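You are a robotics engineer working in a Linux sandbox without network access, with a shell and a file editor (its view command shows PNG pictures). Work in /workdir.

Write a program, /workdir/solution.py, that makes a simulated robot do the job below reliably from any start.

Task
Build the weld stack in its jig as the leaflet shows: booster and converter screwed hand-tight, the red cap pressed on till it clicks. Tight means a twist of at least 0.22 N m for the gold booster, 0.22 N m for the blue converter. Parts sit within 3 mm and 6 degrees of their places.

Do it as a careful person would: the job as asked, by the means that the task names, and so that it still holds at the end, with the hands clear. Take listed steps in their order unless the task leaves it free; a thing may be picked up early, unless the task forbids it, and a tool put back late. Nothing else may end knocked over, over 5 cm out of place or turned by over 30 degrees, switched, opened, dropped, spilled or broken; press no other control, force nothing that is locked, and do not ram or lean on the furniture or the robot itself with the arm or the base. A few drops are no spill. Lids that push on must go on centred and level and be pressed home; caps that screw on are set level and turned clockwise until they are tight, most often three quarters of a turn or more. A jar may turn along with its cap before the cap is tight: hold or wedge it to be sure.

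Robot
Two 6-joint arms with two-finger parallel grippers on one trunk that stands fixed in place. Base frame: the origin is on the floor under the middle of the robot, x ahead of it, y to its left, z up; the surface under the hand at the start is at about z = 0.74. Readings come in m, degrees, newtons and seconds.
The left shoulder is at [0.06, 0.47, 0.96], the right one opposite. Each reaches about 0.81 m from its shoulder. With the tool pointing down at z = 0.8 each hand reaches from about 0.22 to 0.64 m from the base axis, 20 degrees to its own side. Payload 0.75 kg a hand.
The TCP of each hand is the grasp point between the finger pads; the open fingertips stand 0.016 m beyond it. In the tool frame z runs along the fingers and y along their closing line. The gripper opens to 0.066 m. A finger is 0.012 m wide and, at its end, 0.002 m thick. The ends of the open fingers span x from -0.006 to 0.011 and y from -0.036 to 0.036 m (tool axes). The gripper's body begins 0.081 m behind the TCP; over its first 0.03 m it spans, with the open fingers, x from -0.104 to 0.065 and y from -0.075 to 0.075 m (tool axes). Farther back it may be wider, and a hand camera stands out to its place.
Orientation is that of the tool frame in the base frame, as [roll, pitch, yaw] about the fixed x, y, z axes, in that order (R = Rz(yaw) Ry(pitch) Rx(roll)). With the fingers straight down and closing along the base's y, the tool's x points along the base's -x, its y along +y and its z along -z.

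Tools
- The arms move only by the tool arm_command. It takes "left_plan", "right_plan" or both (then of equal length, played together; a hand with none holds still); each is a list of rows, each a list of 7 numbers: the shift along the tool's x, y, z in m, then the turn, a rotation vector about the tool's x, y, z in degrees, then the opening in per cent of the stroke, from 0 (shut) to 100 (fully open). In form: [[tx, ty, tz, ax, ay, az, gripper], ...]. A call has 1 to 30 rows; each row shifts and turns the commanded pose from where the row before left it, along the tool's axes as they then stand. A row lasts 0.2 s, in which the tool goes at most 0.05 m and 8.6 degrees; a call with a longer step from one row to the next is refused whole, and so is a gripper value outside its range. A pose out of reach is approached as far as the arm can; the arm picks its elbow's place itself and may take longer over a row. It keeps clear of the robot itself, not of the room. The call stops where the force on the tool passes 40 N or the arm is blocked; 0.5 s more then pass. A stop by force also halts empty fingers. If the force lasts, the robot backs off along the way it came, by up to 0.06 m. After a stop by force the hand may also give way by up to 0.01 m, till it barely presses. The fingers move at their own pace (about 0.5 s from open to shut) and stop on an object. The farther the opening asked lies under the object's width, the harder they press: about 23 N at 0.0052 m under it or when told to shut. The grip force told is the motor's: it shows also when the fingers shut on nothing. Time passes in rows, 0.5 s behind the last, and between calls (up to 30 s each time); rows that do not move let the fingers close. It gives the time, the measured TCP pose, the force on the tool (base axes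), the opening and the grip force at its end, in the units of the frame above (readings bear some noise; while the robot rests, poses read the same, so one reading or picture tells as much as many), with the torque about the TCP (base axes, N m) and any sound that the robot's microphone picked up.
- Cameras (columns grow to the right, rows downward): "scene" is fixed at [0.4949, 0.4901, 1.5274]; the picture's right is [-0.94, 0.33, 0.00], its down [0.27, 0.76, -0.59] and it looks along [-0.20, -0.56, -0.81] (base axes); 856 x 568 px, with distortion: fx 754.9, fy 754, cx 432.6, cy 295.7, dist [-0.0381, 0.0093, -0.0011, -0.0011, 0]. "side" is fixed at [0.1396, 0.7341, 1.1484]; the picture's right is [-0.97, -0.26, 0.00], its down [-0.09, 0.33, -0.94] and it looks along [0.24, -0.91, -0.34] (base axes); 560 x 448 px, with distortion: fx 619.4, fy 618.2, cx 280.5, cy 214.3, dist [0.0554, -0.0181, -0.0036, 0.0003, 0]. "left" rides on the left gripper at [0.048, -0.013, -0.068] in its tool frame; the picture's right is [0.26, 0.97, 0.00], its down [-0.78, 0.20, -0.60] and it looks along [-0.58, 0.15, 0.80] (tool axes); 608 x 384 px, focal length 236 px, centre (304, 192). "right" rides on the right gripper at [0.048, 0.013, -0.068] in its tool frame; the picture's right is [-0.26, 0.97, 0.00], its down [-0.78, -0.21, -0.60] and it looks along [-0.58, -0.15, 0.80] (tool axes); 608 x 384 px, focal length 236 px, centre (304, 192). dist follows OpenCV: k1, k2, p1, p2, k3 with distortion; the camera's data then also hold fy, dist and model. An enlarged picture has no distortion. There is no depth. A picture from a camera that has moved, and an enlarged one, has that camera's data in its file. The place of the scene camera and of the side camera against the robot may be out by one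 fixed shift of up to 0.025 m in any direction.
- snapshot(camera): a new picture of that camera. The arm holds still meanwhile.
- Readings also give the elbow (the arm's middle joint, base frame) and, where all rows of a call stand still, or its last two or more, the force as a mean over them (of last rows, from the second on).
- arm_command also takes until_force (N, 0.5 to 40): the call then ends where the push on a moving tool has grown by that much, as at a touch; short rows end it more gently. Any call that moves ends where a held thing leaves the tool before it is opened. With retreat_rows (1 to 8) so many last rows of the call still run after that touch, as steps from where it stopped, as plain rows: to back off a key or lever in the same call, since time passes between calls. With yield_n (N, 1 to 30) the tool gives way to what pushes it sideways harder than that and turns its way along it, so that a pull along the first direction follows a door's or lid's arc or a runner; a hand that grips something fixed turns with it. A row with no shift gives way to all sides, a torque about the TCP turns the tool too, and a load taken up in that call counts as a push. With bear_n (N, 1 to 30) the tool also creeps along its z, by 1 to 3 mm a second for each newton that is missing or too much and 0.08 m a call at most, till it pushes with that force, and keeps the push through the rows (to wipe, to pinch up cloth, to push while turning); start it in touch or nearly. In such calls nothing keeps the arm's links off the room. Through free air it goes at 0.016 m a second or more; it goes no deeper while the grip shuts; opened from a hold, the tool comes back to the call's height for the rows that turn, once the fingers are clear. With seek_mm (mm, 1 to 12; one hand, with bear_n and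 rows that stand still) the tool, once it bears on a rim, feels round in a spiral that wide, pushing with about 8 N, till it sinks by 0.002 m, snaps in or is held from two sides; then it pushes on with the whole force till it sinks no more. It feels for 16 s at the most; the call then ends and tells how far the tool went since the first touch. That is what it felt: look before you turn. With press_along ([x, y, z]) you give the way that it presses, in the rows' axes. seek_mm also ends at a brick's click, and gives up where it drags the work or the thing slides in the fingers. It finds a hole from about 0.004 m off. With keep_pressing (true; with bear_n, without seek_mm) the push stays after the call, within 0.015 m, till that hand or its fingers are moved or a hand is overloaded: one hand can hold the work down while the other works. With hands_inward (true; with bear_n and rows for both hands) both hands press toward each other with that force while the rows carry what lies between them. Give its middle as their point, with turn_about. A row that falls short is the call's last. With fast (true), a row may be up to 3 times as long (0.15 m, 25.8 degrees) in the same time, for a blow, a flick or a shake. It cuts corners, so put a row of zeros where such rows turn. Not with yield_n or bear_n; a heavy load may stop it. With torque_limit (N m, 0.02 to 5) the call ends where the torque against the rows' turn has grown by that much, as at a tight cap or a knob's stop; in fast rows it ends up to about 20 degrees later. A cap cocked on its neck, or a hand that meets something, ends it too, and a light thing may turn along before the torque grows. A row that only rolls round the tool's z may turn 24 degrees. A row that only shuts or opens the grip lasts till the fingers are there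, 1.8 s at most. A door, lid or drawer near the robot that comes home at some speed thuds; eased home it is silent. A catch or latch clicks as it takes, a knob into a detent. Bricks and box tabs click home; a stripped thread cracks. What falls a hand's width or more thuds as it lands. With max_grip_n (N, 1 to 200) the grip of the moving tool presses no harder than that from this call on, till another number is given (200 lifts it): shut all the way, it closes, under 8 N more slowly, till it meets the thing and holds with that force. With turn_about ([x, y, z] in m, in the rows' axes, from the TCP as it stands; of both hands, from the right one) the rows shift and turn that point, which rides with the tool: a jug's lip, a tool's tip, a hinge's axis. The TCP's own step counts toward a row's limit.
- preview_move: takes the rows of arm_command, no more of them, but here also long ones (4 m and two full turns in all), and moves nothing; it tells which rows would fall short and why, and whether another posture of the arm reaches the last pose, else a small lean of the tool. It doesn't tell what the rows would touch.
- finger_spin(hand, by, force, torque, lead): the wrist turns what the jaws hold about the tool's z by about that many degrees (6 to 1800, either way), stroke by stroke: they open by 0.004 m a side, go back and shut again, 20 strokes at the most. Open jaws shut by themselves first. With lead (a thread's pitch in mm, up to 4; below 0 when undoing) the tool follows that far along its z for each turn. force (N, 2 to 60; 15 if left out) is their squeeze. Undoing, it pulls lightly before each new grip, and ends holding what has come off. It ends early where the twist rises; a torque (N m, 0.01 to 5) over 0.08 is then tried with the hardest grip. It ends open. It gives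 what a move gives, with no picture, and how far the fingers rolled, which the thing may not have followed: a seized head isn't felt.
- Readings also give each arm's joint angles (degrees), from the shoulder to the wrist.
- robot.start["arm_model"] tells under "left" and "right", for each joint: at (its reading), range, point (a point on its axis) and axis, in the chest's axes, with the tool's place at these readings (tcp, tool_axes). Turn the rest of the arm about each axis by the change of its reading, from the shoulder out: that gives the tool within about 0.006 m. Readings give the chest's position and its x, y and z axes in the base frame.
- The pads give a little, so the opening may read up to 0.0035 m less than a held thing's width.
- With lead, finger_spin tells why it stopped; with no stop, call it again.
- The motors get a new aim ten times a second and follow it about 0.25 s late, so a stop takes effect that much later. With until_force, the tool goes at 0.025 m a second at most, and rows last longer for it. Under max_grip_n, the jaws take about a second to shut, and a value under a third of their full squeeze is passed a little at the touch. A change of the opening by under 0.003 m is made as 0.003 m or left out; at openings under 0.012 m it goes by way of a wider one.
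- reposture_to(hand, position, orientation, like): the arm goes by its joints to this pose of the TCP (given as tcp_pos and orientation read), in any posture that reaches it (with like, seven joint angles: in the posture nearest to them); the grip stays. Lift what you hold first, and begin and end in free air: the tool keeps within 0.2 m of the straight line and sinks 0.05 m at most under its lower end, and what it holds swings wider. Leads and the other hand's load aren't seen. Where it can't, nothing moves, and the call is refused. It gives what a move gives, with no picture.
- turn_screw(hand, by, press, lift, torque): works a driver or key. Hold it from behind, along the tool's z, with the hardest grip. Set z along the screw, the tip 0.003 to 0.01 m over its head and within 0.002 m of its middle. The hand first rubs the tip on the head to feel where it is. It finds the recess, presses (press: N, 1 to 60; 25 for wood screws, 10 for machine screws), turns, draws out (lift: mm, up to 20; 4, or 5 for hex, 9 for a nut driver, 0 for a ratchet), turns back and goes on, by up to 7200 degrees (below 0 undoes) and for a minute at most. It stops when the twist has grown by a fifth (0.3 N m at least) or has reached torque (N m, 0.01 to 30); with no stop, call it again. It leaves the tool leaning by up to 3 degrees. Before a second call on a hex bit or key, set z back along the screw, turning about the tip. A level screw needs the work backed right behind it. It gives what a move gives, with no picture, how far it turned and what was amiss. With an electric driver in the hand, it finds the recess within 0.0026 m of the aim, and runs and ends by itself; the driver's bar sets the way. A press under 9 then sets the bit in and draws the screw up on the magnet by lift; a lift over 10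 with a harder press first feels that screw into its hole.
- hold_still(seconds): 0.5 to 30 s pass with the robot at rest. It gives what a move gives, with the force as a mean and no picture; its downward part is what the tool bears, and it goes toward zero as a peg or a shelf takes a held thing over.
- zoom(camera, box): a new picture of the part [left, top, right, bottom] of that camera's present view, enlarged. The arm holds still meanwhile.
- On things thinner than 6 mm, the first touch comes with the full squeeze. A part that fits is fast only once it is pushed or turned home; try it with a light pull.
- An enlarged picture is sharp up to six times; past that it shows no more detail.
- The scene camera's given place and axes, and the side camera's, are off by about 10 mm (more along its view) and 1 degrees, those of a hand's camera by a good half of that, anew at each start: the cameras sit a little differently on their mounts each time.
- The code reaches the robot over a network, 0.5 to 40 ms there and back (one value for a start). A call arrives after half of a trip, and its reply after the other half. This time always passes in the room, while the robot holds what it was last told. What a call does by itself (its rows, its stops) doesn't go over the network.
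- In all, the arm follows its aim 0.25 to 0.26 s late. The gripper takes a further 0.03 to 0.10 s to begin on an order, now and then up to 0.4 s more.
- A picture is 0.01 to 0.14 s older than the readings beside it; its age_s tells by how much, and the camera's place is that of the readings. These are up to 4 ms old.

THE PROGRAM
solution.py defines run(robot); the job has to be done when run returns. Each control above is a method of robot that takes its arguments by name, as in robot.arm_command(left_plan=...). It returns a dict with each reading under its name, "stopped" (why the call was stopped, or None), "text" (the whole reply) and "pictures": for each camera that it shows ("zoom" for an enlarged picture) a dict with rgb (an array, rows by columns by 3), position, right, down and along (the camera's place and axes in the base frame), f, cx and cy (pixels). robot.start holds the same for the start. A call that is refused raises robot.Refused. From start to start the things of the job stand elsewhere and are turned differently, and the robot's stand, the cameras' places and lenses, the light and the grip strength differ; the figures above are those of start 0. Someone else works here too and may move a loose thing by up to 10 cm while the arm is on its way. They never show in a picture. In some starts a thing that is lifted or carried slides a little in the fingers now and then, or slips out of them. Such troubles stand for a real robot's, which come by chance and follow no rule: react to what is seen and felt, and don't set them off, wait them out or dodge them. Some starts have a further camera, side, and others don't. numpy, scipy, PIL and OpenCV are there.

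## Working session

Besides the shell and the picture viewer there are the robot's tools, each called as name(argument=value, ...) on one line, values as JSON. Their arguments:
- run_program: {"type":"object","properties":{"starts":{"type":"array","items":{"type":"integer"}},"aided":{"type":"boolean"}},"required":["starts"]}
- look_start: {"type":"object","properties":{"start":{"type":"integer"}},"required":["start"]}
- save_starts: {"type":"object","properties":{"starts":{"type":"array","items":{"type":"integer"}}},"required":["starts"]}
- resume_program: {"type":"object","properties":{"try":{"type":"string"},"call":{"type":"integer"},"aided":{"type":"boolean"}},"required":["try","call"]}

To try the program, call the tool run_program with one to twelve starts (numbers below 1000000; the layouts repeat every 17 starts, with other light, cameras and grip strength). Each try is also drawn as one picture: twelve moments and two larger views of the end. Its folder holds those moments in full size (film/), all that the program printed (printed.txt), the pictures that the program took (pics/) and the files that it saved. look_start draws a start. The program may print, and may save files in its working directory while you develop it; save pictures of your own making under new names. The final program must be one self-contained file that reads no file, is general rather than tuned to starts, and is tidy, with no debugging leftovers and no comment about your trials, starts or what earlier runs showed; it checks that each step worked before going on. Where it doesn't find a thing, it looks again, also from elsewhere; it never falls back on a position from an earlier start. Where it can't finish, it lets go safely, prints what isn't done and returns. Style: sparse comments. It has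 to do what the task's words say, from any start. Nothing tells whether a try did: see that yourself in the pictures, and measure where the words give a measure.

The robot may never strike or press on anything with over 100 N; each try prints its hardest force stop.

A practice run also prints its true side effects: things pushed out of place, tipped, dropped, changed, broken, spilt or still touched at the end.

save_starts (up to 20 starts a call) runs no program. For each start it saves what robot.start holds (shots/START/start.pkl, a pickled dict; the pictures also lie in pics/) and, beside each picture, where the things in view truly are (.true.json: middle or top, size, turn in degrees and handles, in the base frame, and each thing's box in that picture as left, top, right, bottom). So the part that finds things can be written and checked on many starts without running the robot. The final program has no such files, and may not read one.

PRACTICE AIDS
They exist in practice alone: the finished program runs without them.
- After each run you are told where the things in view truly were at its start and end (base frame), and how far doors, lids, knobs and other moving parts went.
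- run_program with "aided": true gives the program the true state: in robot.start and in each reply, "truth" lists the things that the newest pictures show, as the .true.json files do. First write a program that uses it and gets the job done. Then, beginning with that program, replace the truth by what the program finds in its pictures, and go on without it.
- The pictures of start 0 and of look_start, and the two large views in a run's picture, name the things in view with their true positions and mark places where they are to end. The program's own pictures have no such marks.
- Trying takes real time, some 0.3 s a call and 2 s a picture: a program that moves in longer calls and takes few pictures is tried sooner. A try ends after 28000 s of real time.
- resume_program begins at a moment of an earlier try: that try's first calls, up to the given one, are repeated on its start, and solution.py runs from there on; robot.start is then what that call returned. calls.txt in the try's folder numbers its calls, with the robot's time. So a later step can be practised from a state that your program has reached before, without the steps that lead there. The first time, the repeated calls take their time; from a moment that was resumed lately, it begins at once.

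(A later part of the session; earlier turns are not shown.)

```bash
cd /workdir && cat src/e_handling.py
```

```text
# ---------------------------------------------------------------- picking up and setting down

PAD_X = 3.5 * MM
GRIPS = {  # height of the grip on the thing, its width there, the pad's point that meets it (mm), weight (N)
    "horn": (52, 42, 13, 3.6), "booster": (48, 34, 11, 2.5), "converter": (45, 42, 11, 3.2), "ring": (9, 54, 13, 0.6),
    "cap": (10, 18, 13, 0), "first washer": (1, 30, 12, 0), "second washer": (1, 30, 12, 0)}
WORKING_PITCHES = (18, 25, 32, 39, 46)
TURNING_PITCHES = (0, 58, 68, 80, 92, 104, 116, 128, 137, -50, -65, -80, -92, -104, -116, -128, -137)
REGRASP_COST = 2.5


class Grasp:
    """The fingers come along the thing's axis from above, pitched towards the spin's direction."""

    def __init__(self, thing, pitch, spin=0):
        height, width, depth = np.array(GRIPS[thing.name][:3]) * MM
        if thing.height > 0.05:
            depth -= 2 * MM * np.sin(pitch * DEG) ** 2
        if thing.name == "booster":  # clear of its flange
            height += 13 * MM * max(0.2 - np.cos(pitch * DEG), 0)
            if abs(pitch) > 110:
                height, width = 15 * MM, 30 * MM
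        self.pitch, self.spin = pitch, spin
        self.width = 56 * MM if spin else width
        self.opening = min(self.width + (18 if pitch in WORKING_PITCHES else 14) * MM, STROKE)
        self.point = np.array([PAD_X, 0, depth])
        R = leaning(spin * DEG, pitch * DEG)
        self.tool = pose(R, UP * height - R @ self.point)


def grasps(thing, pitches):
    return [Grasp(thing, pitch, spin) for pitch in pitches for spin in ((0, 90) if thing.turn else (0,))]


def cheapest(options):
    return min(options, key=lambda option: option[0], default=(np.inf,))


class Handling(Cell):

    def strain(self, arm, T):
        """The joints for the tool at T and a cost for working there, infinite where it can't be done."""
        q = arm.joints(T)
        if q is None or abs(q[4]) < 14 * DEG:
            return None, np.inf
        limits = np.minimum(q - LOWEST, HIGHEST - q) / DEG
        return q, (3 * (np.maximum(1 - limits / 28, 0) ** 2).sum() + 3 * max(1 - abs(q[4]) / (38 * DEG), 0) ** 2
                   + 0.3 * q[3] ** 2 + 0.05 * q[5] ** 2)

    def effort(self, arm, T, opening, ignore):
        q, cost = self.strain(arm, T)
        gap = self.clearance(arm, q, opening, ignore, alone=True) if cost < np.inf else -1
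        return cost + 3 * max(1 - gap / (12 * MM), 0) ** 2 if gap > 0 else np.inf

    def access(self, arm, thing, T, grasp, lift=0.04):
        """The cost of having the thing in this grasp at T, and the best of the poses alike to T."""
        ignore = [thing] + [self.holder, *self.built] * (thing in self.washers) + self.built[-1:] * (lift > 0.04)
        tools = [(S @ grasp.tool, S) for S in thing.alike(T)]
        tools = [(self.strain(arm, tool)[1] + 6 * tool[2, 1] ** 2, tool, S)
                 for tool, S in tools if tool[2, 2] < -0.3 and abs(tool[2, 1]) < 0.55]
        best = np.inf, None
        for least, tool, S in sorted(tools, key=lambda option: option[0]):
            cost = least
            for share, shift in ((1, 0), (0.2, -tool[:3, 2] * 0.025), (0.2, -tool[:3, 2] * 0.055), (0.2, UP * lift)):
                if cost < best[0] - 0.2:
                    cost += share * self.effort(arm, moved(tool, shift), grasp.opening, ignore) - least * (share == 1)
                else:
                    break
            else:
                best = cheapest([best, (cost + 6 * tool[2, 1] ** 2, S)])
        return best

    def resting_places(self, thing):
        """Poses on the mat, well away from its edge and from other things, each with a cost."""
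        points = np.dstack([GRID, np.full(GRID.shape[:2], TABLE + 0.01)])[::4, ::4]
        inland = cv2.distanceTransform(np.pad(self.top, 1), cv2.DIST_L2, 3)[1:-1:4, 1:-1:4] * CELL
        points = points[(inland > 0.065) & (points[..., 0] < 0.62)]
        room = np.min([other.distance(points) for other in [*self.known(thing), self.leaflet]], 0)
        places = []
        for count in range(14):
            spot, space = points[room.argmax()], room.max()
            if space < thing.size + 0.015:
                break
            room[norm(points - spot, axis=1) < 0.06] = 0
            for rest in thing.rests if thing not in self.washers else ():
                standing = rest[2, 2] > 0.99
                yaws = range(0, thing.turn or 1, 30) if standing else range(0, 360 * (count < 6 and rest[2, 2] > -0.5), 45)
                for T in (pose(rot_z(yaw * DEG)) @ rest for yaw in yaws):
                    places.append((20 * max(0.09 - space, 0), moved(T, (*(spot - thing.middle(T))[:2], TABLE))))
        return places

    def takings(self, thing):
        """For each arm and grasp, the cost of taking the thing from where it is, and its pose for that."""
        return {(arm, grasp): self.access(arm, thing, thing.pose, grasp)
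                for arm in self.arms for grasp in grasps(thing, WORKING_PITCHES + TURNING_PITCHES)}

    def plan(self, thing, seat, lift):
        """The first move on the cheapest way to the seat, which may lead over rests on the mat.

        Returns the arm, the grasp, the thing's pose before and after, and whether that is the seat.
        """
        @functools.cache
        def at_rest(k, arm, grasp):
            return self.access(arm, thing, places[k][1], grasp)

        places, taking = dict(enumerate(self.resting_places(thing))), self.takings(thing)
        onward = {(arm, grasp): (*self.access(arm, thing, seat, grasp, lift), True) if grasp.pitch in WORKING_PITCHES
                  else (np.inf,) for arm, grasp in taking}
        for rests in range(4):
            cost, hold = cheapest((taking[hold][0] + way[0] + 0.3 * bool(hold[1].spin), hold) for hold, way in onward.items())
            if cost < 3.5 + 3 * rests or rests == 3:
                break
            ways = [(hold, way[0]) for hold, way in onward.items() if way[0] < cost]
            ahead = [(min((at_rest(k, *hold)[0] + rest for hold, rest in ways), default=np.inf) + extra + REGRASP_COST, k)
                     for k, (extra, _) in places.items()]
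            for after, k in sorted(ahead)[:24]:
                for hold in onward:
                    if after < min(onward[hold][0], cost):
                        setting, T = at_rest(k, *hold)
                        onward[hold] = cheapest([onward[hold], (after + setting, T, False)])
                if after < cost:
                    del places[k]
        if cost == np.inf:
            return None
        note("plan", thing.name, "cost %.1f take %.1f" % (cost, taking[hold][0]), hold[0].name, hold[1].pitch, hold[1].spin, onward[hold][2], onward[hold][1][:3, 3], onward[hold][1][:3, 2])  # dev
        return *hold, taking[hold][1], *onward[hold][1:]

    def plan_aside(self, thing):
        """A move to a free place on the mat, standing if that can be done."""
        taking = sorted(self.takings(thing).items(), key=lambda item: item[1][0])[:6]
        places = self.resting_places(thing)
        cost, *move = cheapest((first + second + extra + REGRASP_COST * (T[2, 2] < 0.99), arm, grasp, start, goal, False)
                               for (arm, grasp), (first, start) in taking if first < np.inf for extra, T in places
                               if norm(thing.middle(T) - thing.middle()) > 0.08
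                               for second, goal in [self.access(arm, thing, T, grasp)])
        note("aside", thing.name, "%.1f" % cost, move and (move[0].name, move[1].pitch, move[3][:3, 3]))  # dev
        return move if cost < np.inf else None

    def shift(self, thing, arm, grasp, start, goal, _):
        """Moves the thing from one rest on the mat to another."""
        self.pick(arm, thing, grasp, start)
        self.hover(arm, thing, goal)
        self.descend(arm, thing, goal)
        arm.sink(8 * MM, arm.weight + 2)
        self.release(arm, thing, grasp.opening)

    def approach(self, arm, thing, grasp):
        """Puts the open fingers round the thing, after a last look at it."""
        def back(distance):
            return thing.pose @ grasp.tool @ pose(p=-UP * distance)

        self.park(self.other(arm))
        arm.set_opening(STROKE)
        self.travel(arm, arm.joints(back(0.055)))
        view = self.shoot(arm, thing.middle(), thing.size + 0.02)
        view.doubt = spread(1.2, 0.1)
        yaw = 0.1 if thing.upright() and not thing.turn else 8
        doubt = spread((6, 6, 0.3), (0.3, 0.3, yaw), thing.pose[:3, :3])
        fit = locate(view, [(thing, doubt)], 12 * MM * view.scale(thing.middle()), self.known(thing))
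        show(f"before {thing.name}", fit)  # dev
        found = thing.at(view.camera @ fit.seen(view, thing))
        note("  moved by", (found.middle() - thing.middle()) / MM, "colour", self.coloured(view, found))  # dev
        if fit.quality() < 0.45 or self.coloured(view, found) < 0.25:
            self.lose(thing)
            raise Trouble(f"the {thing.name} isn't where it was")
        thing.pose = found.pose
        arm.grip = grasp.opening / STROKE * 100
        arm.reach(back(0.035))
        way = back(0)[:3, 2]
        short = arm.glide(apply(back(0), grasp.point), grasp.point, way, 0.8 * MM) @ way
        note("short %.1f" % (short / MM), "miss", (logm(inv(back(0)) @ arm.tool()) / np.repeat([MM, DEG], 3)).round(1))  # dev
        if short > 3 * MM:
            raise Trouble(f"the fingers met something on their way to the {thing.name}")

    def pick(self, arm, thing, grasp, start):
        thing.pose = start
        self.approach(arm, thing, grasp)
        arm.relax()
        arm.set_opening(0)
        self.check_hold(arm, thing, grasp.width)
        thing.pose, thing.hand, thing.taken_at = inv(arm.tool()) @ thing.pose, arm.name, arm.tool()
        arm.weight = GRIPS[thing.name][3]
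        arm.shift(UP * 0.04, 4 * MM)
        self.check_hold(arm, thing, grasp.width)

    def check_hold(self, arm, thing, width):
        note("  opening %.1f for %.1f" % (arm.opening / MM, width / MM))  # dev
        if not -4.5 * MM < arm.opening - width < 2 * MM:
            raise Trouble(f"the {thing.name} isn't between the fingers")

    def hover(self, arm, thing, goal):
        """Carries the thing over the goal and looks how it lies in the fingers."""
        width = arm.opening
        self.travel(arm, arm.joints(moved(goal, UP * 0.04) @ inv(thing.pose)))
        arm.reach(moved(goal, -arm.easy_way() * 0.028) @ inv(thing.pose))
        self.check_hold(arm, thing, width)
        view = self.watch(arm, thing)
        view.doubt = spread(0.2, 0.1)
        doubt = spread((4, 1, 4), (2, 8, 2), thing.pose[:3, :3])
        fit = locate(view, [(thing, doubt)], 6 * MM * view.scale(thing.middle(view.place(thing))))
        show(f"held {thing.name}", fit)  # dev
        if fit.quality() < 0.4:
            raise Trouble(f"the {thing.name} has shifted in the fingers")
        note("in hand moved", (logm(fit.pose(thing) @ inv(thing.pose)) / np.repeat([MM, DEG], 3)).round(1))  # dev
        thing.pose = fit.pose(thing)

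    def watch(self, arm, thing):
        """That arm's picture of a held thing and of what is just beneath it."""
        holder = arm if thing.hand == arm.name else self.other(arm)
        return self.shoot(arm, apply(holder.tool() @ thing.pose, UP * (thing.height / 2 - 15 * MM)), thing.size + 0.025)

    def gauge(self, arm, thing, views):
        """Fits the thing along with the stack so far, and trims the arm, whose picture is the last one, by that."""
        stack = [part for part in self.built or [self.jig] if part is not thing]
        doubts = dict.fromkeys(stack, spread(0.01, (0.01, 0.01, 1)))
        doubts[thing] = spread(1.5, (1.5, 1.5, 1.5 if thing.turn else 0.1))
        fit, view = Fit(views, doubts, self.known(*doubts)).solve(14), views[-1]
        show(f"gauge {thing.name}", fit)  # dev
        if min(fit.quality(thing, view), *(fit.quality(view=each) for each in views)) < 0.47:
            return False
        seen, true = view.camera @ fit.seen(view, thing), fit.camera(view) @ fit.seen(view, thing)
        arm.trim = arm.trim + (true - seen)[:3, 3]
        thing.pose = inv(view.tools[thing.hand]) @ seen if thing.hand else true
        note("trim", (arm.trim / MM).round(1), "cams", [(logm(fit.moves[v])[:3] / MM).round(1) for v in views])  # dev
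        return self.coloured(view, thing) > 0.25

    def descend(self, arm, thing, goal):
        """Brings the thing's foot to just over the goal."""
        way = arm.easy_way()
        arm.reach(moved(goal, -way * 0.02) @ inv(thing.pose))
        arm.glide(goal[:3, 3] + UP * 0.8 * MM, thing.pose[:3, 3], way)

    def insert(self, arm, thing, goal, gate):
        """Sets the thing on the stack, gate being the height at which it begins to enter."""
        def offset():
            return (arm.tool() @ thing.pose - goal)[:3, 3]

        def sight():
            views = [self.watch(each, thing) for each in (self.other(arm), arm)]
            return self.gauge(arm, thing, views) or self.gauge(arm, thing, views[1:])

        def entered():
            return offset()[2] < gate - 4 * MM and norm(offset()[:2]) < 4 * MM

        mouth = moved(goal, UP * gate)
        outwards = rot_z(heading(goal[:3, 3] - arm.shoulder))[:, 0]
        allowance, blocked = outwards * 0.6 * MM, 0
        for attempt in range(12):
            aim = -outwards * 0.4 * MM + rot_z(2.4 * blocked) @ outwards * 0.25 * MM * max(blocked - 1, 0)
            self.hover(arm, thing, mouth)
            if not attempt:
                sight()
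            self.descend(arm, thing, moved(mouth, aim + allowance))
            allowance = allowance - 0.4 * np.clip(offset() - aim, -MM, MM) * (1, 1, 0)
            sight()
            *miss, height = offset() - aim
            note("miss %.1f" % (norm(miss) / MM), (offset() @ rot_z(heading(outwards)) / MM).round(1))  # dev
            if height < gate - 2 * MM or norm(miss) < (0.9 + 0.1 * attempt) * MM:
                arm.sink(height, 3)
                note("at", (offset() @ rot_z(heading(outwards)) / MM).round(1), arm.force)  # dev
                if not entered() and arm.weight > 2 and blocked > 2:
                    arm.play([arm.aim], bear_n=9, seek_mm=3, press_along=(-arm.tool()[2, :3]).tolist())
                    arm.aim = None
                    arm.relax()
                if entered() and sight() and entered():
                    return
                blocked += 1
            arm.shift(UP * 0.02)
        raise Trouble(f"the {thing.name} doesn't go on")

    def release(self, arm, thing, opening):
        arm.weight = 0
        arm.relax()
        if thing and thing.hand:
            thing.pose, thing.hand = arm.tool() @ thing.pose, None
        arm.set_opening(opening)
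        arm.shift(-arm.tool()[:3, 2] * 0.055, 5 * MM)

    def let_go(self):
        """Puts back what is still held, and takes both hands away, open."""
        for arm in self.arms:
            arm.read(self.robot.hold_still(seconds=2))
            for thing in self.held(arm):
                if arm.opening > 4 * MM:
                    if norm((arm.tool() - thing.taken_at)[:2, 3]) > 5 * MM:
                        self.travel(arm, arm.joints(moved(thing.taken_at, UP * 0.04)))
                    arm.reach(moved(thing.taken_at, UP * 0.025))
                    arm.sink(0.03, arm.weight + 3)
                self.lose(thing)
            if self.clearance(arm, arm.q) < 20 * MM or arm.grip == 0:
                self.release(arm, None, min(arm.opening + 14 * MM * (arm.grip == 0), STROKE))
            arm.set_opening(STROKE)
```

```bash
cd /workdir && cat src/f_stack.py src/n_run.py src/z_dev.py dev/full.py build.py
```

```text
# ---------------------------------------------------------------- the stack

THREAD_PITCH = 1.25 * MM
TIGHT = 0.22
TIP = np.array([8.7, 0, 16]) * MM


class Step:
    """A thing, what it goes on, and heights in mm: of its seat, and over that, where it enters and comes to rest."""

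    def __init__(self, thing, base, height, gate, loose=0):
        self.thing, self.base = thing, base
        self.height, self.gate, self.loose = height * MM, gate * MM, loose * MM
        self.tried = False

    def seat(self):
        return pose(self.base.pose[:3, :3] if self.thing.turn else np.eye(3), apply(self.base.pose, UP * self.height))

    def rise(self):
        return (self.thing.pose - self.seat())[2, 3]

    def sits(self, highest):
        aside = norm((self.thing.pose - self.seat())[:2, 3])
        return self.rise() < highest and aside < 2.5 * MM and angle(UP, self.thing.pose[:3, 2]) < 5 * DEG

    def settle(self):
        """Takes the thing to be just level and at its height, and centred if it is fastened."""
        aside = (self.thing.pose - self.seat())[:3, 3] * (1, 1, 0) * (not self.loose)
        self.thing.pose = pose(rot_z(heading(self.thing.pose[:3, 0])), self.seat()[:3, 3] + aside)


class Stack(Handling):

    def steps(self):
        return [Step(self.horn, self.jig, 9.7, 20), Step(self.washers[0], self.horn, 64, 12.8),
                Step(self.booster, self.horn, 65.9, 10.9, 5.5), Step(self.ring, self.booster, 32.7, 31.2),
                Step(self.washers[1], self.booster, 63.9, 12.9), Step(self.converter, self.booster, 65.2, 11.6, 5.5),
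                Step(self.cap, self.converter, 64.6, 9.6, 2)]

    def measure(self, step):
        """Looks from two sides whether the thing is on its base, and notes its pose or that it is lost."""
        thing, seat = step.thing, step.seat()
        target = thing.middle(seat)
        arm = min(self.arms, key=lambda arm: norm(arm.tool()[:3, 3] - target) + 2 * norm(arm.shoulder - target))
        self.park(self.other(arm))
        arm.trim = np.zeros(3)
        views = [self.look(arm, target - UP * 0.01, thing.size + 0.035, 0.17, swing, 42) for swing in (-35, 35)]
        guesses = [(thing.at(moved(seat, UP * rise)), spread((1, 1, 2), 1.5)) for rise in np.arange(0, step.gate, 3 * MM)]
        fit = locate(views[0], guesses, 2 * MM * views[0].scale(target), self.known(thing), tries=4)
        thing.pose = fit.pose(fit.things[0])
        if not self.gauge(arm, thing, views):
            thing.pose = None
        else:  # dev
            note("measured", ((thing.pose - step.seat())[:3, 3] / MM).round(2), "lean %.1f" % (angle(UP, thing.pose[:3, 2]) / DEG))  # dev
        return thing.pose is not None

    def hemmed_in(self, steps):
        """The things that the growing stack would make much harder to take."""
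        def cost(thing):
            return min(cost for cost, _ in self.takings(thing).values())

        found, things, stack = [], self.things, {self.jig: self.jig}
        for step in steps:
            thing = step.thing
            if thing not in self.built + self.washers and len(stack) > 1:
                now = cost(thing)
                self.things = [stack.get(other, other) for other in things]
                later = cost(thing)
                self.things = things
                note("  hemmed", thing.name, now, later)  # dev
                found += [thing] * bool(later > max(now + 1.5, 4))
            stack[thing] = thing.at(moved(stack[step.base].pose, UP * step.height))
        return found

    def make_room(self, steps):
        self.refresh()
        for thing in self.hemmed_in(steps):
            if move := self.plan_aside(thing):
                self.shift(thing, *move)
                self.refresh()

    def next_move(self, step):
        """A move for the step's thing or, where there is none, for a neighbour that may be in the way."""
        thing = step.thing
        if move := self.plan(thing, step.seat(), step.gate + 0.041):
            return thing, move
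        gaps = {other: norm(other.middle() - thing.middle()) for other in self.known(thing, self.jig, self.holder, *self.washers, *self.built)}
        for other in sorted(gaps, key=gaps.get):
            if gaps[other] < 0.2 and (move := self.plan_aside(other)):
                return other, move
        raise Trouble(f"no hand can get the {thing.name} to the stack from where it lies")

    def place(self, step):
        """Takes the thing, standing it up first if need be, and sets it on its base."""
        if step.tried and self.measure(step) and step.sits(step.loose + 1.5 * MM):
            return
        step.tried = False
        for _ in range(6):
            self.refresh()
            thing, move = self.next_move(step)
            arm, grasp, start, goal, last = move
            if last:
                self.pick(arm, thing, grasp, start)
                step.tried = True
                self.insert(arm, thing, goal, step.gate)
                self.release(arm, thing, grasp.opening)
                break
            self.shift(thing, *move)
        if not (step.tried and self.measure(step) and step.sits(step.loose + 1.5 * MM)):
            raise Trouble(f"the {step.thing.name} doesn't sit on the {step.base.name}")

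    def station(self, step):
        """The arm and grasp that work best on the thing in the stack, and the thing's pose for that grasp."""
        options = [(*self.access(arm, step.thing, step.seat(), grasp), arm, grasp)
                   for arm in self.arms for grasp in grasps(step.thing, WORKING_PITCHES)]
        cost, *choice = cheapest(options)
        if cost == np.inf:
            raise Trouble(f"no hand reaches the {step.thing.name} in the stack")
        self.park(self.other(choice[1]))
        return choice

    def sweep(self, arm, step, grasp):
        """The bearings, clockwise, over which the hand can swing round the stack."""
        def fits(bearing):
            T = pose(rot_z(bearing), step.seat()[:3, 3]) @ grasp.tool
            return max(self.effort(arm, T @ pose(p=-UP * back), grasp.opening, self.built) for back in (0, 0.055)) < limit

        outwards = heading(step.seat()[:3, 3] - arm.shoulder)
        for limit in (1.5, 3, 6, np.inf):
            sides = [list(itertools.takewhile(fits, outwards + np.arange(0, 50, 5) * DEG * way)) for way in (1, -1)]
            if sum(map(len, sides)) > 11:
                return np.array(sides[0][::-1] + sides[1][1:])
        raise Trouble(f"there is no room to turn the {step.thing.name}")

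    def twist(self, arm, step, start, angles, **options):
        """Swings the hand from start round the stack by these angles, clockwise, down the thread. Returns the torque."""
        axis = pose(p=step.seat()[:3, 3])
        arm.follow([axis @ pose(rot_z(-a), -UP * THREAD_PITCH * a / (2 * np.pi)) @ inv(axis) @ start for a in angles],
                   **options)
        return arm.torque[2] + np.cross(arm.tool()[:3, 3] - axis[:3, 3], arm.force)[2]

    def tighten(self, arm, step, idle):
        """Turns on degree by degree, till the twist is well over tight or the fingers have slid round. Returns the twist."""
        start, twists = arm.tool(), []
        for degrees in range(1, 46):
            twists.append(self.twist(arm, step, start, [degrees * DEG]) - idle)
            if arm.aim is None or min(twists[-2:]) > 1.9 * TIGHT:
                break
        note("twists", np.round(twists, 2), "idle %.2f" % idle)  # dev
        return max(map(min, twists, twists[1:]), default=0)

    def screw(self, step):
        """Turns the thing down stroke by stroke till it is tight."""
        def around(bearing):
            return pose(rot_z(bearing), thing.pose[:3, 3]) @ grasp.tool

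        thing = step.thing
        _, arm, grasp = self.station(step)
        bearings = self.sweep(arm, step, grasp)
        note("screw", arm.name, grasp.pitch, (bearings[[0, -1]] / DEG).round())  # dev
        thing.pose = pose(rot_z(bearings[0]), thing.pose[:3, 3])
        self.approach(arm, thing, grasp)
        idle, stopped = [], False
        for stroke in range(int(7 * 2 * np.pi / np.ptp(bearings))):
            if (stroke % 4 == 0 or stopped) and not self.gauge(arm, thing, [self.shoot(arm, step.seat()[:3, 3], 0.06)]):
                raise Trouble(f"the {thing.name} has left its place")
            note("  rise", ((thing.pose - step.seat())[:3, 3] / MM).round(1))  # dev
            arm.reach(around(bearings[0]))
            arm.set_opening(0)
            self.check_hold(arm, thing, grasp.width)
            start = arm.tool()
            if stopped and step.rise() < 1.2 * MM:
                stopped = self.tighten(arm, step, np.median(idle or [0.06])) > 1.35 * TIGHT
                if stopped:
                    self.release(arm, thing, grasp.opening)
                    break
            else:
                torque = self.twist(arm, step, start, bearings[0] - bearings[1:], torque_limit=0.2)
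                stopped = arm.aim is None
                idle += [torque] * (not stopped)
            turned = angle(start[:2, 2] @ np.eye(2, 3), arm.tool()[:2, 2] @ np.eye(2, 3))
            thing.pose = moved(thing.pose, -UP * THREAD_PITCH * turned / (2 * np.pi))
            arm.relax()
            arm.set_opening(grasp.opening)
            arm.follow([around(b) for b in np.linspace(bearings[0] - turned, bearings[0], 2 + int(turned / (6 * DEG)))[1:]])
        else:
            raise Trouble(f"the {thing.name} doesn't get tight")
        if not (self.measure(step) and step.sits(1.2 * MM)):
            raise Trouble(f"the {thing.name} isn't screwed home")

    def press(self, step):
        """Pushes the cap home with the tips of the shut fingers."""
        T, arm, grasp = self.station(step)
        top, R = apply(step.thing.pose, UP * step.thing.height), (T @ grasp.tool)[:3, :3]
        touch = pose(R, top - R @ TIP)
        self.travel(arm, arm.joints(moved(touch, UP * 0.04)))
        arm.set_opening(0)
        way = arm.easy_way()
        arm.reach(moved(touch, -way * 0.025))
        arm.glide(top + UP * 1.5 * MM, TIP, way, 0.8 * MM)
        arm.sink(5 * MM, 3)
        snapped = arm.bear_down(36)
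        note("snapped", snapped, arm.heard)  # dev
        arm.shift(UP * 0.04)
        arm.set_opening(STROKE)
        if not (self.measure(step) and step.sits((0.9 if snapped else 0.5) * MM)):
            raise Trouble("the cap hasn't clicked home")

    def persist(self, action, *arguments):
        for tries_left in range(7, -1, -1):
            try:
                return action(*arguments)
            except (Trouble, self.robot.Refused) as trouble:
                print(f"Trouble: {trouble}")
                note("TROUBLE", trouble)  # dev
                if not tries_left:
                    raise
                self.let_go()

    def build(self, step):
        self.persist(self.place, step)
        self.built.append(step.thing)
        if step.loose:
            self.persist(self.press if step.thing is self.cap else self.screw, step)
        step.settle()


def run(robot):
    job = Stack(robot)
    steps = job.steps()
    try:
        job.persist(job.calibrate)
        job.persist(job.make_room, steps)
        while steps:
            job.build(steps[0])
            steps.pop(0)
        print("The stack is built.")
    except (Trouble, robot.Refused):
        print("Not done:", ", ".join(step.thing.name for step in steps))
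    for arm in job.arms:
        try:
            job.let_go()
            job.park(arm)
        except (Trouble, robot.Refused) as trouble:
            print(f"The {arm.name} arm isn't parked: {trouble}")


# ---------------------------------------------------------------- development only
import os, pickle, time, sys
np.set_printoptions(precision=4, suppress=True, linewidth=200)
CALLS = [0]
CLOCK = [0.0]
TRUTH = [None]
VERBOSE = [False]


def note(*words):
    line = " ".join([f"[{CALLS[0]} {CLOCK[0]:.0f}s]", *map(str, words)])
    if VERBOSE[0]:
        print(line)
    if VERBOSE[0] is None or os.getcwd() == "/workdir":
        return
    print(line, file=open("detail.txt", "a"))
    if not str(words[0]).startswith("  "):
        print(line, file=open("log.txt", "a"))


def show(label, fit):
    os.makedirs("dbg", exist_ok=True)
    for n, view in enumerate(fit.views):
        im = np.ascontiguousarray(view.rgb[:, :, ::-1])
        for (v, thing), trace in fit.traces.items():
            if v is view:
                uv = view.pixel(apply(fit.seen(view, thing), trace.points))
                for p, w in zip(uv, fit.found[v, thing]):
                    cv2.circle(im, tuple(np.round(p * 8).astype(int).tolist()), 7, (255, 0, 255) if w < .5 else (0, 255, 0), -1, cv2.LINE_AA, 3)
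        text = " ".join(f"{t.name[:6]} {fit.quality(t, view):.2f}" for t in fit.things)
        cv2.putText(im, label + " | " + text, (4, im.shape[0] - 8), 0, .5, (0, 255, 255), 1, cv2.LINE_AA)
        cv2.imwrite(f"dbg/{CALLS[0]:04d}_{n}_{label.split()[0]}.png", im)
    note(label, "|", " ; ".join(" ".join(f"{t.name} {fit.quality(t, view):.2f}" for t in fit.things) for view in fit.views))


LAST = {}


def log_truth(reply):
    if reply.get("heard"):
        note("HEARD", reply["heard"])
    truth = reply.get("truth") or []
    if isinstance(truth, dict):
        truth = truth.get("things", [])
    for t in truth:
        key = (t["name"], tuple(t["centre"]), t.get("yaw"), t.get("tilt"))
        if key not in LAST:
            LAST[key] = 1
            print(f"[{CALLS[0]}]", *key, file=open("truth.txt", "a"))


class Counting:
    def __init__(self, robot):
        self.inner, self.start, self.Refused = robot, robot.start, robot.Refused
        TRUTH[0] = robot.start.get("truth")

    def __getattr__(self, name):
        def call(**options):
            try:
                reply = getattr(self.inner, name)(**options)
            except self.Refused as e:
                note("  refused", name, e)
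                raise
            CALLS[0] += 1
            CLOCK[0] = reply.get("time", CLOCK[0])
            TRUTH[0] = reply.get("truth", TRUTH[0])
            log_truth(reply)
            return reply
        return call


def checkpoint(job, label):
    robot = job.robot
    views = job.overview
    for item in [job, *job.arms]:
        item.robot = None
    state = dict(job.__dict__)
    sys.modules["weld"] = type(sys)("weld")
    for cls in (Arm, Thing, Lathe, Block, Wire, Hull, View):
        cls.__module__ = "weld"
        setattr(sys.modules["weld"], cls.__name__, cls)
    pickle.dump(state, open(f"ck_{CALLS[0]}.pkl", "wb"))
    for item in [job, *job.arms]:
        item.robot = robot
    note("CHECKPOINT", label, CALLS[0])


def restore(cls, robot, path):
    sys.modules["weld"] = type(sys)("weld")
    for c in (Arm, Thing, Lathe, Block, Wire, Hull, View):
        setattr(sys.modules["weld"], c.__name__, c)
    job = cls.__new__(cls)
    job.__dict__.update(pickle.load(open(path, "rb")))
    for item in [job, *job.arms]:
        item.robot = robot
    CALLS[0] = int(path.split("_")[-1][:-4])
    return job
RESUME=None
def run(robot):
    t0=time.process_time(); w0=time.time()
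    if RESUME:
        job=restore(Stack,Counting(robot),RESUME)
    else:
        job=Stack(Counting(robot))
        job.persist(job.calibrate)
        for arm in job.arms: note(arm.name,(arm.calibration[:6]/DEG).round(2),(arm.calibration[6:9]/MM).round(1),(arm.calibration[9:12]/DEG).round(2),(arm.calibration[12:]/MM).round(1))
        note('chi',[round(float(norm(w@logm(inv(seen)@(arm.seat() if q is None else inv(job.jig.pose)@arm.camera(q))))),1) for arm,q,seen,w in job.sightings])
        job.done=0; checkpoint(job,'calibrated')
    try:
        if job.done==0: job.persist(job.make_room,job.steps())
        for k,step in enumerate(job.steps()):
            if job.done<=2*k:
                job.persist(job.place,step); job.built.append(step.thing); step.loose or step.settle(); job.done=2*k+1; checkpoint(job,step.thing.name+' placed')
            if step.loose and job.done<=2*k+1:
                job.persist(job.press if step.thing is job.cap else job.screw, step); step.settle(); job.done=2*k+2; checkpoint(job,step.thing.name+' fast')
        print('RESULT built')
    except Trouble as e:
        print('RESULT failed',e)
    job.let_go()
    for arm in job.arms: job.park(arm)
    print('cpu %.0f wall %.0f'%(time.process_time()-t0,time.time()-w0))
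import sys,glob,re
main=sys.argv[1] if len(sys.argv)>1 else None
src=''.join(open(f).read() for f in sorted(glob.glob('/workdir/src/[a-m]_*.py')))
if main=='final':
    src+=open('/workdir/src/n_run.py').read()
    src=''.join(l for l in src.splitlines(True) if not l.rstrip().endswith('# dev'))
else:
    src+=open('/workdir/src/z_dev.py').read()+'\n\n'+open(f'/workdir/dev/{main}.py').read()
open('/workdir/solution.py','w').write(src); compile(src,'solution.py','exec'); print(len(src.splitlines()),'lines')
```

```bash
cd /workdir && cat src/d_cell.py
```

```text
# ---------------------------------------------------------------- the work place

PLATFORM_FRONT, PLATFORM_TOP = 0.195, 0.838
LEAFLET_LEAN = 30 * DEG
CELL = 3 * MM
GRID = np.stack(np.meshgrid(np.arange(0.15, 0.8, CELL), np.arange(-0.62, 0.62, CELL), indexing="ij"), -1)
FIXED = spread(0.01, 0.01)
OUTLOOKS = (0, 0), (-0.03, 0.1), (0.14, 0.08), (0.05, -0.06)
ON_TABLE = (25, 25, 0.2), (0.2, 0.2, 25)


def disc_mean(image, outer, inner=0):
    n = int(outer / CELL) + 1
    radius = np.hypot(*np.ogrid[-n:n + 1, -n:n + 1]) * CELL
    kernel = ((radius <= outer) & (radius >= inner)).astype(np.float32)
    return cv2.filter2D(image.astype(np.float32), -1, kernel / kernel.sum())


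class Cell:
    """Both arms, the cameras and what is known of the things."""

    def __init__(self, robot):
        self.robot = robot
        self.arms = [Arm(robot, "right"), Arm(robot, "left")]
        (self.jig, self.horn, self.booster, self.converter, self.ring, self.cap, self.washers, self.holder,
         self.leaflet) = make_things()
        self.things = [self.jig, self.holder, self.horn, self.booster, self.converter, self.ring, self.cap,
                       *self.washers]
        self.built = []
        self.floor = TABLE + 0.09
        self.scene = camera_pose(robot.start["pictures"]["scene"])
        self.sightings, self.overview, self.top = [], [], None

    def other(self, arm):
        return self.arms[arm is self.arms[0]]

    def nearest(self, point):
        return sorted(self.arms, key=lambda arm: norm((point - arm.shoulder)[:2]))

    def known(self, *without):
        return [thing for thing in self.things if thing.pose is not None and thing not in without]

    def held(self, arm):
        return [thing for thing in self.things if thing.hand == arm.name]

    # ------------------------------------------------------------ keeping clear

    def body(self, arm, q, opening=None):
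        """Points on the hand and the forearm, and the room that each needs."""
        points = np.vstack([apply(T, hull.points) for hull, T in arm.pieces(opening)])
        room = np.clip((10 * MM - points[:, 2]) * 0.08, 0, 8 * MM)
        _, _, (*_, elbow, wrist, _, _) = arm.chain(q)
        return (np.vstack([apply(arm.tool(q), points), np.linspace(elbow, wrist, 6)]),
                np.append(room, np.full(6, 45 * MM)))

    def clearance(self, arm, q, opening=None, ignore=(), load=(), alone=False):
        """The gap between this arm, with the load's points (tool frame), and everything else."""
        points, room = self.body(arm, q, opening)
        if len(load):
            points, room = np.vstack([points, apply(arm.tool(q), load)]), np.append(room, np.zeros(len(load)))
        gaps = [points[:, 2] - self.floor,
                np.maximum(points[:, 0] - PLATFORM_FRONT, points[:, 2] - PLATFORM_TOP) - 5 * MM]
        if self.leaflet.pose is not None:
            gaps.append(self.leaflet.distance(points) - 5 * MM)
        gap = (np.min(gaps, 0) - room).min()
        for thing in self.known(*ignore):
            if not thing.hand:
                near = norm(points - thing.middle(), axis=1) - thing.size - room < gap
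                if near.any():
                    gap = min(gap, (thing.distance(points[near]) - room[near]).min())
        if not alone:
            others, their_room = self.body(self.other(arm), self.other(arm).q)
            apart = norm(points[::3, None] - others[::3], axis=2) - room[::3, None] - their_room[::3]
            gap = min(gap, apart.min() - 20 * MM)
        return gap

    def load(self, arm):
        return np.vstack([apply(thing.pose, thing.skin()) for thing in self.held(arm)] + [np.zeros((0, 3))])

    def travel(self, arm, goal):
        """Moves by the joints, over whatever is in the way, and gently if the hand holds something."""
        if goal is None:
            raise Trouble(f"out of the {arm.name} arm's reach")
        load = self.load(arm)

        def gap(q):
            return self.clearance(arm, q, load=load)

        def length(a, b):
            return abs((b - a) * (0.7, 0.7, 0.5, 0.2, 0.25, 0.1)).sum()

        def points(route, spacing):
            for a, b in zip(route, route[1:]):
                yield from np.linspace(a, b, 2 + int(length(a, b) / spacing))[1:]

        def spare(q):
            return gap(q) - min(22 * MM, *(end + 0.1 * length(q, at) for at, end in ends))

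        ends = [(q, gap(q) - 3 * MM) for q in (arm.q, goal)]
        raised = np.array([0, -DEG, 0, 0, 0, 0])
        lifts = sorted(itertools.product((0, 7, 16, 30), repeat=2), key=sum)
        stations = [[], [arm.joints(self.parking(arm))]]
        for least, via, (first, last) in itertools.product((0, -12 * MM), stations, lifts):
            route = [arm.q] + [arm.q + raised * first] * bool(first) + via + [goal + raised * last] * bool(last) + [goal]
            if all(q[1] > LOWEST[1] for q in route) and all(spare(q) > least for q in points(route, 0.025)):
                for q in points(route, 0.05 if len(load) else np.inf):
                    arm.jump(q)
                return
        raise Trouble(f"no free way for the {arm.name} arm")

    # ------------------------------------------------------------ looking

    def shoot(self, arm, target=None, half=None):
        """A picture of that hand's camera, enlarged to half this size around the target if one is given."""
        reply = self.robot.hold_still(seconds=0.5)
        for each in self.arms:
            each.read(reply)
        if target is None:
            picture = self.robot.snapshot(camera=arm.name)["pictures"][arm.name]
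        else:
            f, centre, size = arm.lens
            local = apply(inv(arm.camera()), target)
            span = size / size[1] * np.clip(f * half / max(local[2], 0.03), size[1] / 12, size[1] / 2)
            middle = np.clip(local[:2] / max(local[2], 0.03) * f + centre, span, size - span)
            box = np.concatenate([middle - span, middle + span]).round().astype(int)
            picture = self.robot.zoom(camera=arm.name, box=box.tolist())["pictures"]["zoom"]
        return View(picture, arm.camera(), spread(0.7, 0.15), self.arms, arm)

    def vantage(self, arm, target, distance, swing, tilt, roll=0):
        """Joints for a look at the target, as near as can be to this distance and these angles (degrees)."""
        sight = arm.seat() @ pose(p=unit(np.array([0, -0.5, 1])))
        changes = itertools.product((0, 8, -8, 16, -16, 26), (0, 12, -12, 25, -25), (0, 0.04, 0.08, 0.13))
        for lean, turn, back in sorted(changes, key=lambda c: abs(c[0]) + 0.6 * abs(c[1]) + 200 * c[2]):
            azimuth = heading(target - arm.shoulder) + (swing + turn) * DEG * arm.side
            R = leaning(azimuth, (tilt + lean) * DEG) @ rot_z(roll * DEG * arm.side)
            eye = arm.seat()[:3, 3]
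            q = arm.joints(pose(R, target - R @ (eye + (sight[:3, 3] - eye) * (distance + back))))
            if q is not None and self.clearance(arm, q) > 20 * MM:
                return q
        raise Trouble(f"the {arm.name} hand can't get a view")

    def look(self, arm, target, half, *where):
        self.travel(arm, self.vantage(arm, target, *where))
        return self.shoot(arm, target, half)

    @staticmethod
    def parking(arm, aside=0.0, ahead=0.0):
        """High up on its own side, looking over the table."""
        R = leaning(arm.side * 58 * DEG, 27 * DEG) @ rot_z(arm.side * 40 * DEG)
        return pose(R, (0.13 + ahead, -arm.side * (0.2 + aside), 1.25))

    def park(self, arm, *where):
        arm.trim = np.zeros(3)
        if norm(arm.tool()[:3, 3] - self.parking(arm, *where)[:3, 3]) > 0.03:
            self.travel(arm, arm.joints(self.parking(arm, *where)))

    # ------------------------------------------------------------ calibration

    def calibrate(self):
        for arm in self.arms:
            arm.set_opening(STROKE)
            self.park(arm)
        for arm in self.arms:
            self.sight_fingers(arm)
        self.find_jig()
        for arm in self.arms:
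            self.park(self.other(arm))
            seen = 0
            for where in ((0.28, 15, 30), (0.24, -45, 25), (0.22, 0, 15, 60), (0.22, 50, 22), (0.25, 10, 55),
                          (0.22, -10, 15, -60), (0.3, 25, 40, -30), (0.26, -25, 45, 30)):
                view = self.look(arm, self.jig.middle(), 0.085 if seen > 1 else 0.11, *where)
                seen += self.sight_jig(arm, self.fit_jig(view, self.jig.pose, seen < 3))
            self.park(arm)
            seen += self.sight_jig(arm, self.fit_jig(self.shoot(arm, self.jig.middle(), 0.085), self.jig.pose, False))
            if seen < 6:
                raise Trouble(f"the {arm.name} camera doesn't see the jig well enough")

    @staticmethod
    def fit_fingers(view, tips):
        """Tries the camera all round its given place, till the fingers' edges lie on the outline of what is darkest."""
        light = view.image.max(2)
        dark = cv2.morphologyEx((light < 1.7 * np.percentile(light, 10)).astype(np.uint8), cv2.MORPH_OPEN, np.ones((5, 5)))
        off = sum(cv2.distanceTransform(side, cv2.DIST_L2, 3) for side in (dark, 1 - dark))
        T = inv(view.camera) @ tips.pose
        points = apply(T, Trace(view, tips, T, [], 0).points)
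        shifts = np.array(list(itertools.product(np.arange(-21, 22, 1.5), repeat=3))) * MM
        uv = view.pixel(points - shifts[:, None])
        score = (view.lookup(1 / (1 + (off / 6) ** 2), uv) * view.shows(uv)).sum(1)
        fits = []
        for _ in range(8):
            best, start = shifts[score.argmax()], copy.copy(view)
            start.camera, start.doubt = view.camera @ pose(p=best), spread(7, 0.7)
            fits.append(Fit([start], {tips: FIXED}).solve(12))
            score[norm(shifts - best, axis=1) < 4 * MM] = 0
        return max(fits, key=Fit.quality)

    def sight_fingers(self, arm):
        for where in OUTLOOKS:
            self.park(arm, *where)
            view = self.shoot(arm, apply(arm.tool(), UP * 8 * MM), 42 * MM)
            fit = self.fit_fingers(view, fingertips(arm.opening).at(arm.tool()))
            show("fingers", fit)  # dev
            if fit.quality() > 0.74:
                return self.add_sighting(arm, fit, None)
        raise Trouble(f"the {arm.name} camera doesn't show its fingers")

    def fit_jig(self, view, T, rough):
        view.doubt = spread(12, 3)
        offsets = itertools.product((0, -4, 4, -8, 8), (0, -14, 14, -28, 28)) if rough else [(0, 0)]
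        return locate(view, [(self.jig.at(T @ pose(rot_z(yaw * DEG), UP * z * MM)), FIXED) for yaw, z in offsets], 100)

    def sight_jig(self, arm, fit):
        show("jig", fit)  # dev
        if fit.quality() < 0.55:
            return False
        self.add_sighting(arm, fit, arm.q)
        return True

    def add_sighting(self, arm, fit, q):
        """Notes where the camera was against the jig (or the fingers, without q) and calibrates anew."""
        view, thing = fit.views[0], fit.things[0]
        noise = fit.covariance(view) * 3 + (spread(0.05, 0.05) if q is None else spread(0.25, 0.08))
        self.sightings.append((arm, q, inv(fit.seen(view, thing)), np.linalg.cholesky(np.linalg.inv(noise)).T))
        jig = self.jig.pose if self.jig.pose is not None else np.eye(4)
        sd = np.concatenate([np.array([1, 0.5, 0.5, 3, 2, 3]) * DEG, np.full(3, 6 * MM), np.full(3, 0.6 * DEG),
                             np.full(3, 5 * MM)])

        def errors(x):
            self.arms[0].calibration, self.arms[1].calibration = x[:15] * sd, x[15:30] * sd
            frame = pose(rot_z(x[32] * DEG) @ jig[:3, :3], jig[:3, 3] + (x[30] * MM, x[31] * MM, 0))
            if self.jig.pose is not None:
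                self.jig.pose = frame
            misses = [weight @ logm(inv(seen) @ (arm.seat() if q is None else inv(frame) @ arm.camera(q)))
                      for arm, q, seen, weight in self.sightings]
            return np.concatenate([x[:30], x[30:] / 100] + [m / (1 + m @ m / 30) ** 0.25 for m in misses])

        start = np.concatenate([arm.calibration / sd for arm in self.arms] + [np.zeros(3)])
        errors(least_squares(errors, start, method="lm", max_nfev=250).x)

    def find_jig(self):
        self.jig.pose, self.sightings = None, [sighting for sighting in self.sightings if sighting[1] is None]
        for where, arm in itertools.product(OUTLOOKS, self.arms):
            self.park(self.other(arm))
            self.park(arm, *where)
            for point in self.peaks(self.heat(self.jig, [self.shoot(arm)]))[:2]:
                view = self.look(arm, point + UP * 0.01, 0.15, 0.36, 0, 28)
                point = [*self.peaks(self.heat(self.jig, [view])), point][0]
                view.doubt = spread(3, 0.3)
                fit = locate(view, self.guesses(self.jig, point), 80, tries=4)
                T = fit.pose(fit.things[0])
                T = pose(rot_z(heading(T[:3, 0])), (*T[:2, 3], TABLE))
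                fit = self.fit_jig(view, T, True)
                show("find jig", fit)  # dev
                if fit.quality() > 0.62:
                    self.jig.pose = T
                    view.camera = T @ inv(fit.seen(view, fit.things[0]))
                    self.sight_jig(arm, Fit([view], {self.jig: FIXED}).solve())
                    return
        raise Trouble("the jig isn't to be seen")

    # ------------------------------------------------------------ finding things

    def survey(self, *where):
        """New pictures of the whole table."""
        for arm in self.arms:
            self.park(arm, *where)
        self.overview = [self.shoot(arm) for arm in self.arms]
        picture = self.robot.snapshot(camera="scene")["pictures"]["scene"]
        view = View(picture, self.scene, spread(18, 1), self.arms)
        fit = locate(view, [(self.jig, FIXED)], 60, self.known(self.jig))
        show("scene", fit)  # dev
        if fit.quality() > 0.5:
            view.camera = fit.camera(view)
            self.overview.append(view)
        if self.top is None:
            self.top = self.table_top(self.overview)

    def uncovered(self, view, things):
        """The pixels that neither these things nor the hands cover."""
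        clouds = [apply(T, hull.points) for hull, T in view.hands]
        clouds += [apply(inv(view.camera) @ view.place(thing), thing.skin()) for thing in things]
        free = np.zeros(view.size[::-1], np.uint8)
        free[2:-2, 2:-2] = 1
        for cloud in clouds:
            uv = view.pixel(cloud[cloud[:, 2] > 4 * MM])
            if len(uv) > 2:
                outline = cv2.convexHull(np.clip(uv, -5000, 5000).astype(np.int32))
                cv2.fillConvexPoly(free, outline, 0)
                cv2.polylines(free, [outline], True, 0, 3)
        return free > 0

    @staticmethod
    def table_top(views):
        """The places within the outline of the mat."""
        points = np.dstack([GRID, np.full(GRID.shape[:2], TABLE)])
        mat = [view.lookup(view.mask("mat"), uv) & view.shows(uv) for view in views for uv in [view.project(points)]]
        mat = cv2.morphologyEx(np.any(mat, 0).astype(np.uint8), cv2.MORPH_OPEN, np.ones((9, 9)))
        outlines = cv2.findContours(mat, cv2.RETR_EXTERNAL, cv2.CHAIN_APPROX_SIMPLE)[0]
        if not outlines:
            return mat
        return cv2.fillConvexPoly(mat * 0, cv2.convexHull(max(outlines, key=cv2.contourArea)), 1)

    def heat(self, thing, views, others=()):
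        """For each place on the table, how much the colours there look like that thing."""
        cover = [t for t in (self.jig, self.leaflet, *self.built, *others) if t.pose is not None and t is not thing]
        radius = 0.8 * thing.radius + 2 * MM if thing is not self.horn else 20 * MM
        rim = 1.25 * thing.size + 6 * MM
        z = TABLE + (64 * MM if thing is self.horn else min(thing.height / 2, 22 * MM))
        total, weight, top = 0, 0, self.table_top(views)
        for view in views:
            eye = view.camera[:3, 3]
            uv = view.project(np.dstack([GRID, np.full(GRID.shape[:2], z)]))
            behind = (eye[:2] + (GRID - eye[:2]) * (eye[2] - TABLE) / (eye[2] - z) - GRID[0, 0]) / CELL
            free = view.lookup(self.uncovered(view, cover), uv)
            free &= cv2.remap(top, behind[..., ::-1].astype(np.float32), None, cv2.INTER_NEAREST) > 0
            colour = view.lookup(view.mask(thing.colour), uv) & free
            around = disc_mean(colour, rim + 12 * MM, rim) / (disc_mean(free, rim + 12 * MM, rim) + 0.05)
            total += np.maximum(disc_mean(colour, radius) - 0.7 * around, 0)
            weight += disc_mean(free, radius)
        return total / (weight + 0.5)

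    @staticmethod
    def peaks(heat):
        heat, points = heat.astype(np.float32), []
        while len(points) < 4 and heat.max() > 0.08:
            i, j = np.unravel_index(heat.argmax(), heat.shape)
            points.append(np.append(GRID[i, j], TABLE))
            cv2.circle(heat, (int(j), int(i)), int(0.04 / CELL), 0, -1)
        return points

    @staticmethod
    def guesses(thing, point):
        """The ways that the thing may rest with its middle over the point."""
        guesses = []
        for rest in thing.rests:
            round_one = abs(rest[2, 2]) > 0.99 and not thing.turn
            for yaw in range(0, 1 if round_one else thing.turn if rest[2, 2] > 0.99 else 360, 12):
                T = pose(rot_z(yaw * DEG)) @ rest
                T = moved(T, (*(point - thing.middle(T))[:2], TABLE))
                guesses.append((thing.at(T), spread(*ON_TABLE, T[:3, :3])))
        return guesses

    def coloured(self, view, thing):
        """The share of the thing's middle part in the picture that has its colour."""
        middle = thing.middle(view.place(thing))
        points = middle + 0.8 * (apply(view.place(thing), thing.skin()) - middle)
        uv = view.project(points)
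        free = view.lookup(self.uncovered(view, []), uv)
        return view.lookup(view.mask(thing.colour), uv)[free].sum() / (free.sum() + 1)

    def inspect(self, thing, point):
        """Looks closely for the thing near that point; notes its pose if it is there."""
        target = point + UP * min(thing.height / 2, 0.03)
        for arm, swing in zip(self.nearest(point), (0, 10)):
            try:
                view = self.look(arm, target, thing.size + 0.035, 0.24, swing, 22)
            except Trouble:
                continue
            fit = locate(view, self.guesses(thing, point), 25 * MM * view.scale(target), self.known(thing), tries=5)
            found = thing.at(fit.pose(fit.things[0]))
            show(f"inspect {thing.name} colour {self.coloured(view, found):.2f}", fit)  # dev
            if fit.quality() > 0.45 and self.coloured(view, found) > 0.25:
                thing.pose = found.pose
                return True
            self.park(arm)
        return False

    def find(self, thing):
        thing.pose = thing.hand = None
        for where in (None, *OUTLOOKS):
            if where:
                self.survey(*where)
            if any(self.inspect(thing, point) for point in self.peaks(self.heat(thing, self.overview, self.known(*self.washers)))):
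                return
        raise Trouble(f"the {thing.name} isn't to be seen")

    def find_leaflet(self):
        """Fits the leaflet's foot: paper just behind it, and mat before and beside it."""
        across = np.linspace(-0.2, 0.2, 11)
        slope = np.tan(LEAFLET_LEAN)
        paper = np.array([(z * slope, y, z) for z in (0.008, 0.02) for y in across]
                         + [(z * slope, y, z) for z in (0.05, 0.1, 0.15) for y in (-0.203, 0.203)])
        bare = np.array([(x, y, 0) for x in (-0.006, -0.02) for y in across]
                        + [(z * slope, y, z) for z in (0.02, 0.05, 0.1, 0.15) for y in (-0.22, 0.22)])
        free = [self.uncovered(view, []) for view in self.overview]
        best = np.array([0.65, 0, 0])
        for span in ((0.16, 0.3, 0.15), (0.02, 0.04, 0.06), (0.006, 0.012, 0.02)):
            tries = best + np.array(list(itertools.product(*(np.linspace(-s, s, n) for s, n in zip(span, (25, 21, 7))))))
            turns = Rotation.from_euler("z", tries[:, 2]).as_matrix()
            score = 0
            for points, sign in ((paper, 1), (bare, -1)):
                world = np.einsum("nij,kj->nki", turns, points) + (tries * (1, 1, 0) + UP * TABLE)[:, None]
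                for view, usable in zip(self.overview, free):
                    vote = (view.mask("paper") * 1.0 - view.mask("mat")) * usable
                    score += sign * view.lookup(vote, view.project(world)).sum(1)
            best = tries[score.argmax()]
        note("leaflet", best, score.max())  # dev
        self.leaflet.pose = pose(rot_z(best[2]) @ rot_y(LEAFLET_LEAN), (*best[:2], TABLE)) @ pose(p=(0.1, 0, 0))

    def lose(self, thing):
        if thing not in self.built:
            thing.pose = thing.hand = None

    def find_washers(self):
        """Those not yet built in are looked for on the holder's pegs, then on the table."""
        self.find(self.holder)
        pegs = [self.holder.pose @ pose(p=(x * MM, 0, 15 * MM)) for x in (29, -29)]
        view = self.look(self.nearest(self.holder.middle())[0], self.holder.middle(), 0.08, 0.24, 0, 22)
        pegs = [T for T in pegs if self.coloured(view, self.washers[0].at(T)) > 0.4]
        for washer in self.washers:
            if washer not in self.built:
                washer.pose = pegs.pop(0) if pegs else None
                if washer.pose is None:
                    self.find(washer)

    def refresh(self):
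        """Looks over the table, and closely at each loose thing that doesn't show where it was."""
        def unmoved(thing):
            if thing.pose is None:
                return False
            heat = self.heat(thing, self.overview, self.known(*self.washers))
            there = heat[norm(GRID - thing.middle()[:2], axis=2) < 8 * MM].max(initial=0)
            note("  unmoved?", thing.name, "%.2f of %.2f" % (there, heat.max()))  # dev
            return there > max(0.8 * heat.max(), 0.15)

        self.survey()
        if self.leaflet.pose is None:
            self.find_leaflet()
        washers = [washer for washer in self.washers if washer not in self.built]
        if washers and (not unmoved(self.holder) or any(washer.pose is None for washer in washers)):
            self.floor = TABLE + 0.09
            self.find_washers()
        for thing in (self.ring, self.horn, self.cap, self.booster, self.converter):
            if thing not in self.built and not unmoved(thing):
                self.floor = TABLE + 0.09
                self.find(thing)
        self.floor = TABLE
```

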